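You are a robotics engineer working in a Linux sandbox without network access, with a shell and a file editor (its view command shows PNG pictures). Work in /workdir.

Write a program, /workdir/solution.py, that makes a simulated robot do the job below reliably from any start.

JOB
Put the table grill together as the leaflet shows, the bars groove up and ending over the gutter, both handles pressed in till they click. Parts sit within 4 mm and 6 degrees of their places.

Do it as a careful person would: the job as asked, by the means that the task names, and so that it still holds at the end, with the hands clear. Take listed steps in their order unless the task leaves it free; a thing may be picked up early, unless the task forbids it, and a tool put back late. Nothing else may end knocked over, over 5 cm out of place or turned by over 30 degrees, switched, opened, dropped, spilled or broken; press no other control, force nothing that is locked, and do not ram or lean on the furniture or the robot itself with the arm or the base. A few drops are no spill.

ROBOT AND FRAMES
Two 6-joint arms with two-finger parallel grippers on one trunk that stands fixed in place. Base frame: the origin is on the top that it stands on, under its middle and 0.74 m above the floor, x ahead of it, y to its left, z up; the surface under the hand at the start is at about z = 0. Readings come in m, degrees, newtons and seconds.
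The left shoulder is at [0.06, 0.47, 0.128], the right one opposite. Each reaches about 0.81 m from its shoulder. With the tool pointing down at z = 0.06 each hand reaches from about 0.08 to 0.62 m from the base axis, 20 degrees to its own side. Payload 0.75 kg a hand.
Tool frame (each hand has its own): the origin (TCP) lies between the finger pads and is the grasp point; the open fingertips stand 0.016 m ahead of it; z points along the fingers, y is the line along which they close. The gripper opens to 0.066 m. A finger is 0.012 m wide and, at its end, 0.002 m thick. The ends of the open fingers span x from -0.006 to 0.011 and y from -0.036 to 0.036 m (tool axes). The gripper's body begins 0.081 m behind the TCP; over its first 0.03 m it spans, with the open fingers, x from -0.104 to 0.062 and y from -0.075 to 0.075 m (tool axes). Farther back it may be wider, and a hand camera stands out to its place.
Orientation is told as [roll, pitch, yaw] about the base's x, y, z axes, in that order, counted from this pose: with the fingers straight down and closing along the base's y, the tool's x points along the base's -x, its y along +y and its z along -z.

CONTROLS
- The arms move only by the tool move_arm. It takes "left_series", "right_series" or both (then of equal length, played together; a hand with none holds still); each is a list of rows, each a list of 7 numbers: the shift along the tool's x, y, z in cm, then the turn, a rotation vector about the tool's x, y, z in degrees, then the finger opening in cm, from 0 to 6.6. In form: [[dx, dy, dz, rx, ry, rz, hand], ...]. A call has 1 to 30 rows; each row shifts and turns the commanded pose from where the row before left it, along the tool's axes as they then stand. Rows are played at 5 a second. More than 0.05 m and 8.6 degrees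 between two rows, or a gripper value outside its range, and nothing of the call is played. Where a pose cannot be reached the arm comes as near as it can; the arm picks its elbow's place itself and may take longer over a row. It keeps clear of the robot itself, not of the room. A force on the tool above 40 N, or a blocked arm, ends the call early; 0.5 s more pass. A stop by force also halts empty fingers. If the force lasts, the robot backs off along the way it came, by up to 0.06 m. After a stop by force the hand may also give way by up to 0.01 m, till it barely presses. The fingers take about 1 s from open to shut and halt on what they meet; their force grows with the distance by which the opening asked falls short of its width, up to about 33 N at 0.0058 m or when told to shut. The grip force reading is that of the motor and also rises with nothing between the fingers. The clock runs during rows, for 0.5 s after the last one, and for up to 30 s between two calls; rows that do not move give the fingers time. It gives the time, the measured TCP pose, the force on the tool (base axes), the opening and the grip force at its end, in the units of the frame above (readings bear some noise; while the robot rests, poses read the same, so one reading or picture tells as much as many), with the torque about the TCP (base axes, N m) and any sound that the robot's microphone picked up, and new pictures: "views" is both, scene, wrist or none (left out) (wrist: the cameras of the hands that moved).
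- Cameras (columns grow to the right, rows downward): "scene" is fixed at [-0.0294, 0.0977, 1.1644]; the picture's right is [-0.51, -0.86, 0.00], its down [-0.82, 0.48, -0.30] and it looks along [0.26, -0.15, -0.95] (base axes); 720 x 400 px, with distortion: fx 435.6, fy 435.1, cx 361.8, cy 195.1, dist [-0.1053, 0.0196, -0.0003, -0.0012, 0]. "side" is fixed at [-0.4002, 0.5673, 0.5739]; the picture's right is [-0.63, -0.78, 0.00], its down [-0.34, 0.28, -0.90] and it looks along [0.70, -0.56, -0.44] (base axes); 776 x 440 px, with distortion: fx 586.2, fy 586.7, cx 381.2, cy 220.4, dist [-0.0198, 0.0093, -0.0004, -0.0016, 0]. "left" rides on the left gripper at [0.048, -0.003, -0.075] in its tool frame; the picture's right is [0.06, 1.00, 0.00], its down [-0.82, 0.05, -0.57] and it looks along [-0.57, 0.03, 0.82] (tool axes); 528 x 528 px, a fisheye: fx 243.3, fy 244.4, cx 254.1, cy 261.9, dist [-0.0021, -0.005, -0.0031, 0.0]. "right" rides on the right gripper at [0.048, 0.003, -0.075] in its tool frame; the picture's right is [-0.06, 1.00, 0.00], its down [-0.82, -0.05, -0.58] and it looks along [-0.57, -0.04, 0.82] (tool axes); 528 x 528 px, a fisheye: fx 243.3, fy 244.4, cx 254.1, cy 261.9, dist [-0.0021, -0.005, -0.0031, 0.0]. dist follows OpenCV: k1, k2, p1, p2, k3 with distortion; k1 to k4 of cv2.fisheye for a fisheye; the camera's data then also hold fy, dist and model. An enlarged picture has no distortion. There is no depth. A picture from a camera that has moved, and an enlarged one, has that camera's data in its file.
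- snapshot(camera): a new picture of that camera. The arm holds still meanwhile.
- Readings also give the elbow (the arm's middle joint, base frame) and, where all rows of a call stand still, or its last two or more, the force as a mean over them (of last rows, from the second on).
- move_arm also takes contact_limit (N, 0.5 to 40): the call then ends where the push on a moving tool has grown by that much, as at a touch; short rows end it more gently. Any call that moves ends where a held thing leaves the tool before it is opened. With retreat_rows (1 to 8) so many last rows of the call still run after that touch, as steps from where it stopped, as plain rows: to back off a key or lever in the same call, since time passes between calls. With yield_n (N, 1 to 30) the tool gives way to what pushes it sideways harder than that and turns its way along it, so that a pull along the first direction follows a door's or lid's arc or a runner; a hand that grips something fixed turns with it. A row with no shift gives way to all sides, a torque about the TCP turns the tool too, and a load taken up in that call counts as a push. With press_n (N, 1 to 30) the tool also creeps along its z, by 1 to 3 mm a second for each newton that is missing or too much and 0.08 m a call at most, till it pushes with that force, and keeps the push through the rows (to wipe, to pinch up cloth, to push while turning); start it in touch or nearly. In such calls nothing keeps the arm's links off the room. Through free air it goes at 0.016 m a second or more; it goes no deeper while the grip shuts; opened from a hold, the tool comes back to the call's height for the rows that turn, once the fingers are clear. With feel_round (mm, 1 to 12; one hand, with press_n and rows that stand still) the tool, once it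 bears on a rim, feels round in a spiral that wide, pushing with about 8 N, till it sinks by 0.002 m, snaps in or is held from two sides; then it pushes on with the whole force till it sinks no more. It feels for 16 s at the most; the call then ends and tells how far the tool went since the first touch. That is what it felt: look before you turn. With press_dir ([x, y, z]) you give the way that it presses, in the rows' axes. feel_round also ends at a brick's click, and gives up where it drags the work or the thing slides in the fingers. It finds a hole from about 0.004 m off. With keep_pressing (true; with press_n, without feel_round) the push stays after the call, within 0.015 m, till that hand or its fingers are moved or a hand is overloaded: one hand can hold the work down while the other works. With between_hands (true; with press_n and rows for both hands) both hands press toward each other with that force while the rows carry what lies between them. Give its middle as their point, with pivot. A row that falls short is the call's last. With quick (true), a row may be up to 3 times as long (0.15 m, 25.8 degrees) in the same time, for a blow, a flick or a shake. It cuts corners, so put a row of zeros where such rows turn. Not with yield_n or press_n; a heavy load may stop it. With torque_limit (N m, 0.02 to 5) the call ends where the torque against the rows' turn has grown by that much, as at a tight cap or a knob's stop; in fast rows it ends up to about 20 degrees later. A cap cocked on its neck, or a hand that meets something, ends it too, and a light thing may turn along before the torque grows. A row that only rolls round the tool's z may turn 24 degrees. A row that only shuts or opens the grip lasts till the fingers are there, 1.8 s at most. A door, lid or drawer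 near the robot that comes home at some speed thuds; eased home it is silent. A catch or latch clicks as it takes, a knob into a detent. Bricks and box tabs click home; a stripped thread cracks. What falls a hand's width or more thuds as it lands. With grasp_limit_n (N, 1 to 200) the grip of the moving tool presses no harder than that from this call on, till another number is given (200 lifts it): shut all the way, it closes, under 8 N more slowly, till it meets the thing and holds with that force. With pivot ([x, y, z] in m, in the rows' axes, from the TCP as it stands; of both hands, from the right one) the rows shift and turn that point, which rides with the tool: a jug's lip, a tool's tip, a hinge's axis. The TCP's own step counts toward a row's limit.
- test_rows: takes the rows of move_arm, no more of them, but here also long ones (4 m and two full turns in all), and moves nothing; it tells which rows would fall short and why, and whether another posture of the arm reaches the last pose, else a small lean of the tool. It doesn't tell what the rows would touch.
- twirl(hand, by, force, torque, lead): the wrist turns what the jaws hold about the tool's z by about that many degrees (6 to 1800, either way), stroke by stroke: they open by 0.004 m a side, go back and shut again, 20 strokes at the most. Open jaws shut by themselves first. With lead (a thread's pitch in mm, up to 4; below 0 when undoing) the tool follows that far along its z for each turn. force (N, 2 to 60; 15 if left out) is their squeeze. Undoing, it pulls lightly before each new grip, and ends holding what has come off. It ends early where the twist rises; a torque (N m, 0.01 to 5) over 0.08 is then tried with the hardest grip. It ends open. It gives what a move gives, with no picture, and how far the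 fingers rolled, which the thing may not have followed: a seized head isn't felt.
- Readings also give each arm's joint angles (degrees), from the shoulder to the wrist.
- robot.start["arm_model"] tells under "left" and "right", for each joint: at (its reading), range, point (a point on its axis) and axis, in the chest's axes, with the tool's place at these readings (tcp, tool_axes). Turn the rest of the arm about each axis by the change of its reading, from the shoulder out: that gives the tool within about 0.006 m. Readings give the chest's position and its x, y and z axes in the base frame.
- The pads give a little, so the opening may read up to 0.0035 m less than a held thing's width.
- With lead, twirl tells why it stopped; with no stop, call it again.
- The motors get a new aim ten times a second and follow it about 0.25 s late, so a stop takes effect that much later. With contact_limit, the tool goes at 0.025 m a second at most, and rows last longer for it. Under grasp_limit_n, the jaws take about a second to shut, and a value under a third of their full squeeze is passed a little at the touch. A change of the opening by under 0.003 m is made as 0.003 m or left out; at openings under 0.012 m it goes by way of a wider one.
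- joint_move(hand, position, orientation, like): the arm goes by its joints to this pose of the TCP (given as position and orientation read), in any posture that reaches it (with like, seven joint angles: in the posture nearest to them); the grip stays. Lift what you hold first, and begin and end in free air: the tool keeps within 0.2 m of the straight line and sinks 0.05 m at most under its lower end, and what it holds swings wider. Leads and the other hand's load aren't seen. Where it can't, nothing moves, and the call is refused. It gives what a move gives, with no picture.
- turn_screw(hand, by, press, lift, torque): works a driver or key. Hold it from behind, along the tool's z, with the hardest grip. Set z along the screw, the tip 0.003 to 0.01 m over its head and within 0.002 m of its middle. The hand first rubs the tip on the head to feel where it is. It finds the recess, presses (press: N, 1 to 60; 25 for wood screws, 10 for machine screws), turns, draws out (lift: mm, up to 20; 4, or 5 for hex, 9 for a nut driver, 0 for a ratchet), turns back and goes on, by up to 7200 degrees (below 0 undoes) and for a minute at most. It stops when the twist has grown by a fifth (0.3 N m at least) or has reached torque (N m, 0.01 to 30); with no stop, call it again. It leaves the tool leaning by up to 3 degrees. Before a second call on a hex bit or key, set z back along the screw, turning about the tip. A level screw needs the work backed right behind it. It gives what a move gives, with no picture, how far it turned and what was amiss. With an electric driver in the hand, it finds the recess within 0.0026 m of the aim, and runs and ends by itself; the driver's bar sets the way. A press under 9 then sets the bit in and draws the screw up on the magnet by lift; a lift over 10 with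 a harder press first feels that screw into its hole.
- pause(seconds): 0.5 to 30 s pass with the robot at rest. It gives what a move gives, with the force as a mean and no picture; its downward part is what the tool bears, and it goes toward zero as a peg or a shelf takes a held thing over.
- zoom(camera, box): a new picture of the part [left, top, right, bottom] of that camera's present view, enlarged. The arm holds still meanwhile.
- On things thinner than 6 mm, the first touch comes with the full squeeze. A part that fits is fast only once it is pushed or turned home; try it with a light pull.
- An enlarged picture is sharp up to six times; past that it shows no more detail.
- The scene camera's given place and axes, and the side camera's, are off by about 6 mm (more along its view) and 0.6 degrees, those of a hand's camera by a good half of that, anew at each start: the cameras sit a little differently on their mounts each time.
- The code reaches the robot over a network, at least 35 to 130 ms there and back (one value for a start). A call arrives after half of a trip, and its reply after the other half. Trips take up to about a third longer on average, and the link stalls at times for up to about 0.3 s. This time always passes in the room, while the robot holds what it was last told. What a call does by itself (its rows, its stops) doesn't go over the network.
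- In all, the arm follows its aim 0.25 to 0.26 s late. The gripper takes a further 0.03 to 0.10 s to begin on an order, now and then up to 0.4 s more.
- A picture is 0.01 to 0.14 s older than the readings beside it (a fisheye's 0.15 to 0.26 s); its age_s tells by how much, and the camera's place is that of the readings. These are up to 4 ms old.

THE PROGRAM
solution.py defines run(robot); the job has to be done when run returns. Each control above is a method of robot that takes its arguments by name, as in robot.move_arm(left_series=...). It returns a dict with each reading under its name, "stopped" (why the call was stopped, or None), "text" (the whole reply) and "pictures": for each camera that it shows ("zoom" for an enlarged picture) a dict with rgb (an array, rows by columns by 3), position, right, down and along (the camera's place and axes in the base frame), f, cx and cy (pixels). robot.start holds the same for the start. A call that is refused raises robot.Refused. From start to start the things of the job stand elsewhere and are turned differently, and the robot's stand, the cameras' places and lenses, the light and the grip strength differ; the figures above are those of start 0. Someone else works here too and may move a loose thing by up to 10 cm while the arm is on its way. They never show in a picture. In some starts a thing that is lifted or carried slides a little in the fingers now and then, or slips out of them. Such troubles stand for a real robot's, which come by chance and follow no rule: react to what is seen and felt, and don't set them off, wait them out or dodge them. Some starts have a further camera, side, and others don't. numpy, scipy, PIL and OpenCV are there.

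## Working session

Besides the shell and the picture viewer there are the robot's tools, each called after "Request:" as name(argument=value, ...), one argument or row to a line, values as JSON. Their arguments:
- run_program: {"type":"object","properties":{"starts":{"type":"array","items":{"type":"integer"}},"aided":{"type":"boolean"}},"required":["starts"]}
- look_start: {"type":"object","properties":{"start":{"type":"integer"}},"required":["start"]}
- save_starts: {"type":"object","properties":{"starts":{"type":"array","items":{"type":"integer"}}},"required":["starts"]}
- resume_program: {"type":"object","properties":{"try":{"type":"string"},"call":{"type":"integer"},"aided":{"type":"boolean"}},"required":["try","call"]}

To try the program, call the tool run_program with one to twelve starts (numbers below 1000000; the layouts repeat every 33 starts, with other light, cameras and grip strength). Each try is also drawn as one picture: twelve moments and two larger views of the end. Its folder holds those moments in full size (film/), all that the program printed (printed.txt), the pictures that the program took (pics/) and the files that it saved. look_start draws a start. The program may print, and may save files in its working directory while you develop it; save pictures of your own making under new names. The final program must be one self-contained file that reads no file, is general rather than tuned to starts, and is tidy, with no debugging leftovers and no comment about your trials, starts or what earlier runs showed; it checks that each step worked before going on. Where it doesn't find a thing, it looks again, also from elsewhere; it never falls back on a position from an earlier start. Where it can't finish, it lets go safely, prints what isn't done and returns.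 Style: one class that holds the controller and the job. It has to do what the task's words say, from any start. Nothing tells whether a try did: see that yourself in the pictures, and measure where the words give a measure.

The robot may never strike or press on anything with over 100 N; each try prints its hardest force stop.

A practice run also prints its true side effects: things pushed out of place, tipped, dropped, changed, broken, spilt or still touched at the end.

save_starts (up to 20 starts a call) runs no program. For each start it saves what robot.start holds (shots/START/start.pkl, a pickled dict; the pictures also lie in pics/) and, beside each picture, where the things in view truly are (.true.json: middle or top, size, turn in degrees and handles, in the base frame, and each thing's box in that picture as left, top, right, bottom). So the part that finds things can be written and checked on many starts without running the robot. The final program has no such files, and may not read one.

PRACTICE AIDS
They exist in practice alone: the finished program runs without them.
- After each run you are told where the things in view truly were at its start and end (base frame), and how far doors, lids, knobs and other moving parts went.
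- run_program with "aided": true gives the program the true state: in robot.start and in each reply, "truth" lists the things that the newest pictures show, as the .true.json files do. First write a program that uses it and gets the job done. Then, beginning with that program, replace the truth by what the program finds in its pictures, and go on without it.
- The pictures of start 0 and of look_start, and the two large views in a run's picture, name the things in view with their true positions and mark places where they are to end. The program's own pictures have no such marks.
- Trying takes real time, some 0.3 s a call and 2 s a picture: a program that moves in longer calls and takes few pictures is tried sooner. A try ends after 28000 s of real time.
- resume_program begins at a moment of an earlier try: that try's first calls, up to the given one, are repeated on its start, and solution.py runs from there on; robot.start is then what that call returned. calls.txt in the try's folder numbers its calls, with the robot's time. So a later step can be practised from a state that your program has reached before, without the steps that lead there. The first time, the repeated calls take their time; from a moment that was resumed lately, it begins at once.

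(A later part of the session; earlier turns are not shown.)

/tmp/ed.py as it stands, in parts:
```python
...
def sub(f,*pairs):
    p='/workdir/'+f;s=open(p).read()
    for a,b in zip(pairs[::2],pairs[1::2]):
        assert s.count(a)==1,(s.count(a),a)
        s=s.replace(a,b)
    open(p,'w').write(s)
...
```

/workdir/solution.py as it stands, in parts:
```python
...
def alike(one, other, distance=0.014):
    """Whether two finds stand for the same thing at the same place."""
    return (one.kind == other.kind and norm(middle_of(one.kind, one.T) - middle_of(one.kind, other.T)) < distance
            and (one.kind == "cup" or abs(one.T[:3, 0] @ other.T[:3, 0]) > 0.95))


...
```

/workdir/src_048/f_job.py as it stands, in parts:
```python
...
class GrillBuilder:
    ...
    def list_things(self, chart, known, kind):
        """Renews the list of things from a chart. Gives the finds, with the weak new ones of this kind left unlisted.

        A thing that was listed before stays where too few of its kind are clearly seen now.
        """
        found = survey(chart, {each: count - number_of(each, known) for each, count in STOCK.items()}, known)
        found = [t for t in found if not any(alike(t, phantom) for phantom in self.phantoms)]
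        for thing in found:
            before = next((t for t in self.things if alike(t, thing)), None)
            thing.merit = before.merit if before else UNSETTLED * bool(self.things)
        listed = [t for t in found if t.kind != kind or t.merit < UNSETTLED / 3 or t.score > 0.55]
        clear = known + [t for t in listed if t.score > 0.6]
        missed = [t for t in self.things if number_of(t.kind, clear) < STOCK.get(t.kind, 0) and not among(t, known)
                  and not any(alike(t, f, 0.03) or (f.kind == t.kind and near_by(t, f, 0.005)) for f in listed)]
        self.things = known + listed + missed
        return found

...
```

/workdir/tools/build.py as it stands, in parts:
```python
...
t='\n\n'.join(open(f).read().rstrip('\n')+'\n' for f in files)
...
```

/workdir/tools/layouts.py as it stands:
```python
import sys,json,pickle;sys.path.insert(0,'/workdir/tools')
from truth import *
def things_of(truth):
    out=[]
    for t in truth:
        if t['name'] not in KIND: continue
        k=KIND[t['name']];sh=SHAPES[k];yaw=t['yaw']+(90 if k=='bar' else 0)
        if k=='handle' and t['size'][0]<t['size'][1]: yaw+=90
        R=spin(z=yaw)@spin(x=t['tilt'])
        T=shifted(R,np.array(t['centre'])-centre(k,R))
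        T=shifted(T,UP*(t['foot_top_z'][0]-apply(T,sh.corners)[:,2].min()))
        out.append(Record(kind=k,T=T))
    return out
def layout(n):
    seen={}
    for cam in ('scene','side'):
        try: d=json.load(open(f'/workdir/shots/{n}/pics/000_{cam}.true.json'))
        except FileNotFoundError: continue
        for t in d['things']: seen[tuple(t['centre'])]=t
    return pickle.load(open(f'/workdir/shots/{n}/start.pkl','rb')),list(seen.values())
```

```bash
cd /workdir && sed -n 800,1130p src/f_job.py
```

```text
        for angle, length in itertools.product(range(0, 360, 30), (0.012, 0.025, 0.05, 0.08)):
            way = length * (level(start) @ spin(z=angle))[:3, 0]
            path = np.array([shifted(start, way * u) for u in (0.3, 0.6, 1)])
            if (clearances(shape_spheres(shape, path), solids) > given).all():
                thing.T = path[-1]
                cost = min(self.picking_costs(hand, thing).min() for hand in self.hands)
                ways.append((min(cost, 40 - 100 * length), way))
                thing.T = start
        plans = [Record(cost=np.inf)]
        for cost, way in sorted(ways, key=lambda pair: pair[0])[:12]:
            tools, costs = self.pushes(thing, way)
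            for hand in self.hands if len(tools) else ():
                total = cost + costs + sum(self.rate(hand, pose(way * u) @ tools, np.full(len(tools), -0.006), solids)
                                           for u in (0, 0.6, 1.2)) / 2
                plans.append(Record(cost=total.min(), hand=hand, T=tools[total.argmin()], way=way))
        return min(plans, key=lambda plan: plan.cost)

    def nudge(self, thing, push):
        """Pushes or drags a part along with the shut fingertips."""
        hand, T, way = push.hand, push.T, push.way
        self.retire(self.other(hand))
        hand.opening = 0.0
        self.travel(hand, backed(T), still=2)
        self.glide(hand, backed(T, 0.012))
        self.settle(hand, backed(T, 0.012))
        self.sink(hand, T)
        thing.T, thing.merit, self.fallen = shifted(thing.T, way), UNSETTLED, [thing]
        self.glide(hand, shifted(T, way * (1 + 0.009 / norm(way))), 0.004)
        self.glide(hand, backed(self.tool(hand)), 0.008, unload=True)

    def pick(self, step):
        """Takes up a part for this step, and gives the hand that holds it; none if the part is at a seat already."""
        thing, hand = self.choose(step)
        self.inspect(hand, thing)
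        if any(self.register(each, thing) for each in STEPS if each.kind == step.kind and each.name not in self.placed):
            return None
        thing.merit -= 5
        plan = self.plan_pick(thing, step, self.hands)
        if plan.hand is not hand and np.isfinite(plan.cost):
            hand = plan.hand
            self.inspect(hand, thing)
            plan = self.plan_pick(thing, step, [hand])
        grasps = grasps_of(thing.kind)
        tight = self.rate(hand, thing.T @ grasps.T[[plan.grasp]], grasps.width[[plan.grasp]], self.solids(thing))[0]
        on_table = middle_of(thing.kind, thing.T)[2] < 0.025
        may_push = self.failures % 3 == 2 or (self.failures % 3 == 0 and on_table)
        if not np.isfinite(plan.cost) or (tight > CRAMPED and may_push):
            push = self.plan_push(thing)
            if push.cost < (tight + 10 if np.isfinite(plan.cost) else np.inf):
                self.nudge(thing, push)
                raise Trouble(f"the {thing.kind} had to be pushed free")
        if not np.isfinite(plan.cost):
            raise Trouble(f"no hand gets at the {thing.kind}")
        self.reach_for(hand, thing, plan.grasp, self.solids(thing))
        self.close_on(hand, thing, grasps.width[plan.grasp])
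        self.glide(hand, raised(self.tool(hand), 0.05), 0.008)
        return hand

    def hand_over(self, giver, relay):
        """Passes the load to the other hand, and gives that hand."""
        taker, thing = self.other(giver), giver.load
        self.retire(taker)
        self.travel(giver, relay.place @ inv(giver.hold), still=2)
        self.weigh_up(giver)
        self.reach_for(taker, thing, relay.grasp, self.arm_solids(giver))
        self.close_on(taker, thing, grasps_of(thing.kind).width[relay.grasp])
        self.let_go(giver, giver.width + 0.012)
        self.retire(giver)
        return taker

    def sink(self, hand, T):
        """Goes down toward T till the hand is borne up, and gives the height at which that was."""
        free, height = hand.force[2], (self.tool(hand) - T)[2, 3]
        for _ in range(12):
            before = height
            self.glide(hand, raised(T, max(height - 0.007, -0.002)), 0.003)
            height = (self.tool(hand) - T)[2, 3]
            if height < 0.0005 or (hand.force[2] - free > 6 and before - height < 0.005):
                break
        return height

    def lower(self, hand, goal, mouth, lead):
        """Lowers the load into its guides, `lead` to the side; where it lands on their rim, it lifts and tries anew.

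        Tells whether it went down.
        """
        T, height = shifted(goal @ inv(hand.hold), lead), mouth
        handle = hand.load.kind == "handle"
        for attempt in range(2 if handle else 4):
            aim = shifted(T, [*self.rng.normal(0, attempt * 0.15 * MM, 2), 0])
            self.glide(hand, raised(aim, height + 0.009), unload=attempt > 0)
            for above in (0.006, 0.004, 0.0025):
                now = (self.tool(hand) - T)[2, 3]
                self.settle(hand, raised(aim, min(height + above, max(now - 0.001, height + 0.001))), 0.5 * MM, 1)
            height = self.sink(hand, aim)
            if height < (6 if handle else 2.2 + 0.4 * attempt) * MM:
                break
        else:
            self.glide(hand, raised(T, mouth + 0.02), 0.008, still=2, unload=True)
            return False
        down = self.tool(hand)
        for push in (2, 3.5, 5) if lead.any() else ():
            self.glide(hand, shifted(down, -push * lead), 0.002, unload=True)
            if (T - self.tool(hand))[:3, 3] @ lead > lead @ lead:
                break
        self.play(hand, [hand.q], unload=True)
        return True

    def seen_at_seat(self, step, thing):
        """The fit of a part about its seat, from where the hands are."""
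        self.loosen_firebox(1, 0.5)
        sights = [self.look(hand, thing) for hand in self.hands]
        return fit_near(sights, thing.kind, self.firebox.T @ step.seat, 3)

    def stands_in_holes(self, step, handle):
        """Whether a handle that is still held stands upright with its pegs in the lug's holes."""
        fit = self.seen_at_seat(step, handle)
        distance, angle = mismatch("handle", fit.T, self.firebox.T @ step.seat)
        return fit.support > 0.55 and distance < 4.5 * MM and angle < 6 * DEG

    def install(self, hand, step):
        """Measures the load over its seat, lowers it into the seat and lets go of it."""
        thing, planned, self.clicked = hand.load, hand.hold, False
        for attempt in range(6 if step.kind == "handle" else 3):
            if step.kind == "cup" or not attempt:
                self.retire(self.other(hand))
                within = inv(self.firebox.T) @ self.goal_for(hand, step)[0]
                self.travel(hand, raised(self.firebox.T @ within, step.hover) @ inv(hand.hold), still=2)
            self.loosen_firebox(1, 0.5)
            sights = self.weigh_up(hand)
            if not any(sight.anchored for sight in sights):
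                if not any(self.go_and_look(self.other(hand), self.firebox).anchored for _ in range(2)):
                    raise Lost("the firebox is not where it was")
                self.weigh_up(hand)
            if norm(twist_between(planned, hand.hold) * np.repeat([1, 0.08], 3)) > 0.02:
                raise Trouble(f"the {thing.kind} has shifted in the fingers")
            goal = self.firebox.T @ within
            self.glide(hand, raised(goal, step.hover) @ inv(hand.hold))
            if self.lower(hand, goal, step.mouth, self.firebox.T[:3, :3] @ step.lead):
                if step.kind != "handle" or self.clicked or self.stands_in_holes(step, thing):
                    break
                self.glide(hand, raised(self.tool(hand), step.hover), 0.008, still=2)
        else:
            self.put_down(hand, step)
            raise Trouble(f"the {thing.kind} does not go down")
        self.let_go(hand, self.opening_for(self.tool(hand), hand.width, self.solids()))
        thing.T, thing.merit = self.firebox.T @ step.seat, UNSETTLED
        self.verify(step, thing)

    def plan_press(self, handle):
        """A hand, and a pose in which its shut fingertips lie across the top of a handle's grip."""
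        along = self.rng.uniform(-0.012, 0.012, 1500)
        tools, leans = self.pointing_at(handle.T[:3, 3] + along[:, None] * handle.T[:3, 0] + 9.2 * MM * UP, 0.15)
        costs = np.array([self.rate(hand, tools, np.zeros(len(tools)), self.solids(handle)) for hand in self.hands])
        costs += (along / 0.012) ** 2 + (leans / 0.15) ** 2 + 8 * (tools[:, :3, 0] @ handle.T[:3, 0]) ** 2
        costs += min(self.failures, 3) * self.rng.random((2, 1))
        if not np.isfinite(costs.min()):
            raise Trouble("no hand gets at the handle")
        which, k = np.unravel_index(costs.argmin(), costs.shape)
        return self.hands[which], tools[k]

    def press_home(self, handle):
        """Presses a handle straight down, harder and harder till it clicks."""
        (hand, T), self.clicked = self.plan_press(handle), False
        self.retire(self.other(hand))
        hand.opening = 0.0
        self.travel(hand, backed(T), still=2)
        self.glide(hand, raised(T, 0.008))
        self.settle(hand, raised(T, 0.006))
        try:
            self.sink(hand, T)
            for force in (12, 18, 24, 29, 33, 35, 36, 36):
                if not self.clicked and norm((T - self.tool(hand))[:3, 3]) < 0.009:
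                    self.bear_down(hand, force)
        finally:
            handle.home = self.clicked
        self.play(hand, [hand.q], still=2, unload=True)
        self.glide(hand, backed(self.tool(hand)))
        if not handle.home:
            raise Trouble("the handle does not click")

    def verify(self, step, thing):
        """Makes sure that a part just let go sits at its seat."""
        fit = self.seen_at_seat(step, thing)
        if not (step.kind == "handle" and self.clicked):
            if fit.support < 0.4:
                raise Lost(f"the {thing.kind} is not at its seat")
            if fit.firmness < 0.42:
                raise Trouble(f"the {thing.kind} is not clearly seen at its seat")
            thing.T = fit.T
        if not self.register(step, thing):
            raise Trouble(f"the {thing.kind} does not sit right")
        thing.home |= self.clicked

    def register(self, step, thing):
        """Counts a part as built in for this step if it lies at the step's seat, and tells whether it does."""
        distance, angle = mismatch(thing.kind, thing.T, self.firebox.T @ step.seat)
        if distance < 3 * MM and angle < 4.5 * DEG:
            self.snags = []
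            thing.within, thing.home = inv(self.firebox.T) @ thing.T, step.kind != "handle"
            self.placed[step.name] = thing
        return step.name in self.placed

    def goal_for(self, hand, step):
        """The way round in which the hand best builds in its load as it now holds it, and the cost of that."""
        goals = self.firebox.T @ step.loose @ symmetries(step.kind)
        widths = np.full(len(goals), hand.width)
        costs = self.rate(hand, goals @ inv(hand.hold), widths, self.solids(hand.load), step.hover)
        return goals[costs.argmin()], costs.min()

    def free_spots(self, hand, rests):
        """Poses of the load, in any of these rests, at which the hand can leave it on the table; the nearest first."""
        count, solids = 6000, self.solids(hand.load)
        spots = pose(self.rng.uniform([0.08, -0.55, 0], [0.55, 0.55, 0], (count, 3)),
                     about(2, self.rng.uniform(0, 2 * np.pi, count)))
        spots = spots @ np.array(rests)[self.rng.integers(len(rests), size=count)]
        spots = spots[np.argsort(np.abs(spots[:, 1, 3]) + 0.3 * spots[:, 0, 3])]
        spots = spots[self.joints_for(hand, spots @ inv(hand.hold))[1] > 5 * DEG][:1500]
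        spots = spots[clearance(shape_spheres(SHAPES[hand.load.kind], spots), solids + self.furniture) > 0.025]
        return spots[self.rate(hand, spots @ inv(hand.hold), np.full(len(spots), hand.width), solids) < 2]

    def put_down(self, hand, step=None):
        """Lays the load on a free spot of the table: for a step, on one from which that is easier."""
        thing = hand.load
        upright = pose(axes=DOWN_AXES) @ hand.hold
        upright = shifted(upright, -UP * apply(upright, SHAPES[thing.kind].corners)[:, 2].min())
        spots = self.free_spots(hand, [rest_pose(thing.kind, *rest[:2]) for rest in RESTS[thing.kind][:2]])
        spots = spots if len(spots) else self.free_spots(hand, [upright])
        if not len(spots):
            raise Trouble(f"no place to put the {thing.kind} down")
        spot, least = spots[0], np.inf
        for thing.T in spots[:120:6] if step else ():
            cost = self.plan_pick(thing, step, self.hands).cost
            spot, least = (thing.T, cost) if cost < least else (spot, least)
            if least < HAND_OVER:
                break
        T = spot @ inv(hand.hold)
        self.retire(self.other(hand))
        self.travel(hand, raised(T, 0.06))
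        self.glide(hand, raised(T, 0.012 if step else 0.06))
        height = self.sink(hand, T)
        self.play(hand, [hand.q], unload=True)
        self.let_go(hand, self.opening_for(self.tool(hand), hand.width, self.solids()))
        thing.T, thing.merit, self.fallen = spot, UNSETTLED, [thing]
        if step and height > 0.005:
            raise Lost(f"the {thing.kind} does not lie on the table")

    def build_in(self, step):
        """Brings a part to its seat, by way of the other hand or the table where one grasp will not do."""
        hand = next((hand for hand in self.hands if hand.load), None) or self.pick(step)
        for _ in range(5):
            if not hand:
                return None
            if self.goal_for(hand, step)[1] < 4 * CRAMPED:
                return self.install(hand, step)
            relay = self.relay(hand, step.kind, inv(hand.hold), hand.width, self.seating_costs(step, hand.load))
            if relay and (step.kind != "cup" or relay.cost < 2 * HAND_OVER):
                hand = self.hand_over(hand, relay)
            else:
                self.put_down(hand, step)
                hand = self.pick(step)
        raise Trouble(f"the {step.kind} does not get to its seat")

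    # ------------------------------------------------------------ the job

    def back_off(self):
        """Takes the hands out of whatever they are near."""
        for hand in sorted(self.hands, key=lambda hand: bool(hand.load)):
            if not hand.load and hand.opening == 0:
                self.open_to(hand, hand.width + 0.01)
            if self.rooms(hand, hand.q).min() < 0.02:
                self.withdraw(hand)
            if hand.inverted:
                self.unbend(hand)

    def empty_hands(self):
        for hand in self.hands:
            if hand.load:
                self.put_down(hand)

    def open_steps(self):
        return [step for step in STEPS if step.name not in self.placed or not self.placed[step.name].home]

    def build(self):
        """Takes the steps in their order, each again after a trouble. Checks the grill between kinds and at the end."""
        troubles, lost, checked_for = collections.Counter(), True, STEPS[0].kind
        while self.open_steps() or checked_for:
            steps = self.open_steps() or STEPS[-1:]
            step = next((s for s in steps if s.kind == steps[0].kind and troubles[s.name] < PATIENCE), None)
            if not step:
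                return
            self.failures, coming = troubles[step.name], step.kind if self.open_steps() else None
            try:
                self.back_off()
                if lost:
                    self.empty_hands()
                    self.take_stock(step.kind)
                    lost = False
                elif checked_for != coming:
                    count = len(self.placed)
                    self.check_grill()
                    if len(self.placed) < count:
                        raise Trouble("the grill has been disturbed")
                    checked_for = coming
                elif step.name not in self.placed:
                    self.build_in(step)
                else:
                    self.press_home(self.placed[step.name])
            except (Trouble, self.robot.Refused, ValueError) as trouble:
                print(f"{step.name}: {trouble}")
                troubles[step.name] += 1
                lost = lost or isinstance(trouble, Lost) or troubles[step.name] % 3 == 0

    def finish(self):
        """Lets go of everything, takes the hands away and tells what is left undone."""
        retreats = [functools.partial(self.retire, hand) for hand in self.hands]
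        for action in (self.back_off, self.empty_hands, self.back_off, *retreats):
            with contextlib.suppress(Trouble, self.robot.Refused):
                action()
        undone = ", ".join(step.name for step in self.open_steps())
        print(f"Not done: {undone}." if undone else "The grill is put together.")


def run(robot):
    builder = GrillBuilder(robot)
    try:
        builder.build()
    finally:
        builder.finish()
```

```bash
cd /workdir && export OMP_NUM_THREADS=1 && (timeout 500 python3 tools/mock.py 22 2>&1 | tail -8) & cd /workdir && export OMP_NUM_THREADS=1 && (timeout 500 python3 tools/mock.py 21 2>&1 | tail -8); wait; cd /workdir; head -c 600 solution.py
```

```text
22: 32s calls 446 rows 4144 | b4 l>32; b5 l>11; b6 l>14
21: 36s calls 480 rows 4445 | b4 l>14; b5 down; b6 l>10; h1 r>10; h2 l>10
"""Puts the table grill together as its leaflet shows.

The scene camera finds the parts by their edges and colours. The hand cameras then measure each part on the table, in
the fingers and at its seat against the firebox, on which both arms are calibrated as the work goes on.
"""
import collections
import contextlib
import functools
import itertools
import re
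from types import SimpleNamespace as Record

import cv2
import numpy as np
from scipy.linalg import block_diag
from scipy.spatial import ConvexHull
from scipy.spatial.transform import Rotation

MM = 1e-3
DEG = np.pi / 180
UP = np.array([
```

```bash
cd /workdir && export OMP_NUM_THREADS=1 && python3 - <<'E'
import sys; sys.path.insert(0,'tools')
from ed import sub
sub('src/f_job.py','''        A thing that was listed before stays where too few of its kind are clearly seen now.
        """
''','''        A thing that was listed before stays where too few of its kind are clearly seen now. A find that a closer look
        has not borne out is left out, till the step has failed a few times more.
        """
''')
sub('src/f_job.py','''        found = [t for t in found if not any(alike(t, phantom) for phantom in self.phantoms)]
''','''        found = [t for t in found
                 if sum(alike(t, phantom) for phantom in self.phantoms) <= (t.kind == kind) * (self.failures // 3)]
''')
E
python3 tools/build.py final && python3 tools/lint.py && cp solution.py tools/final_050.py && rm -rf src_050 && cp -r src src_050 && timeout 300 python3 tools/mock.py 5 | tail -2; python3 tools/build.py final; cmp solution.py tools/final_050.py
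```

```text
unread attrs set()
unused globals []
2266 lines; over 120: 0 over 125: 0 max 120
no docstring: []
5: 40s calls 465 rows 4402 | b4 l>11; b5 l>14; h1 r>7; h2 l>6
```

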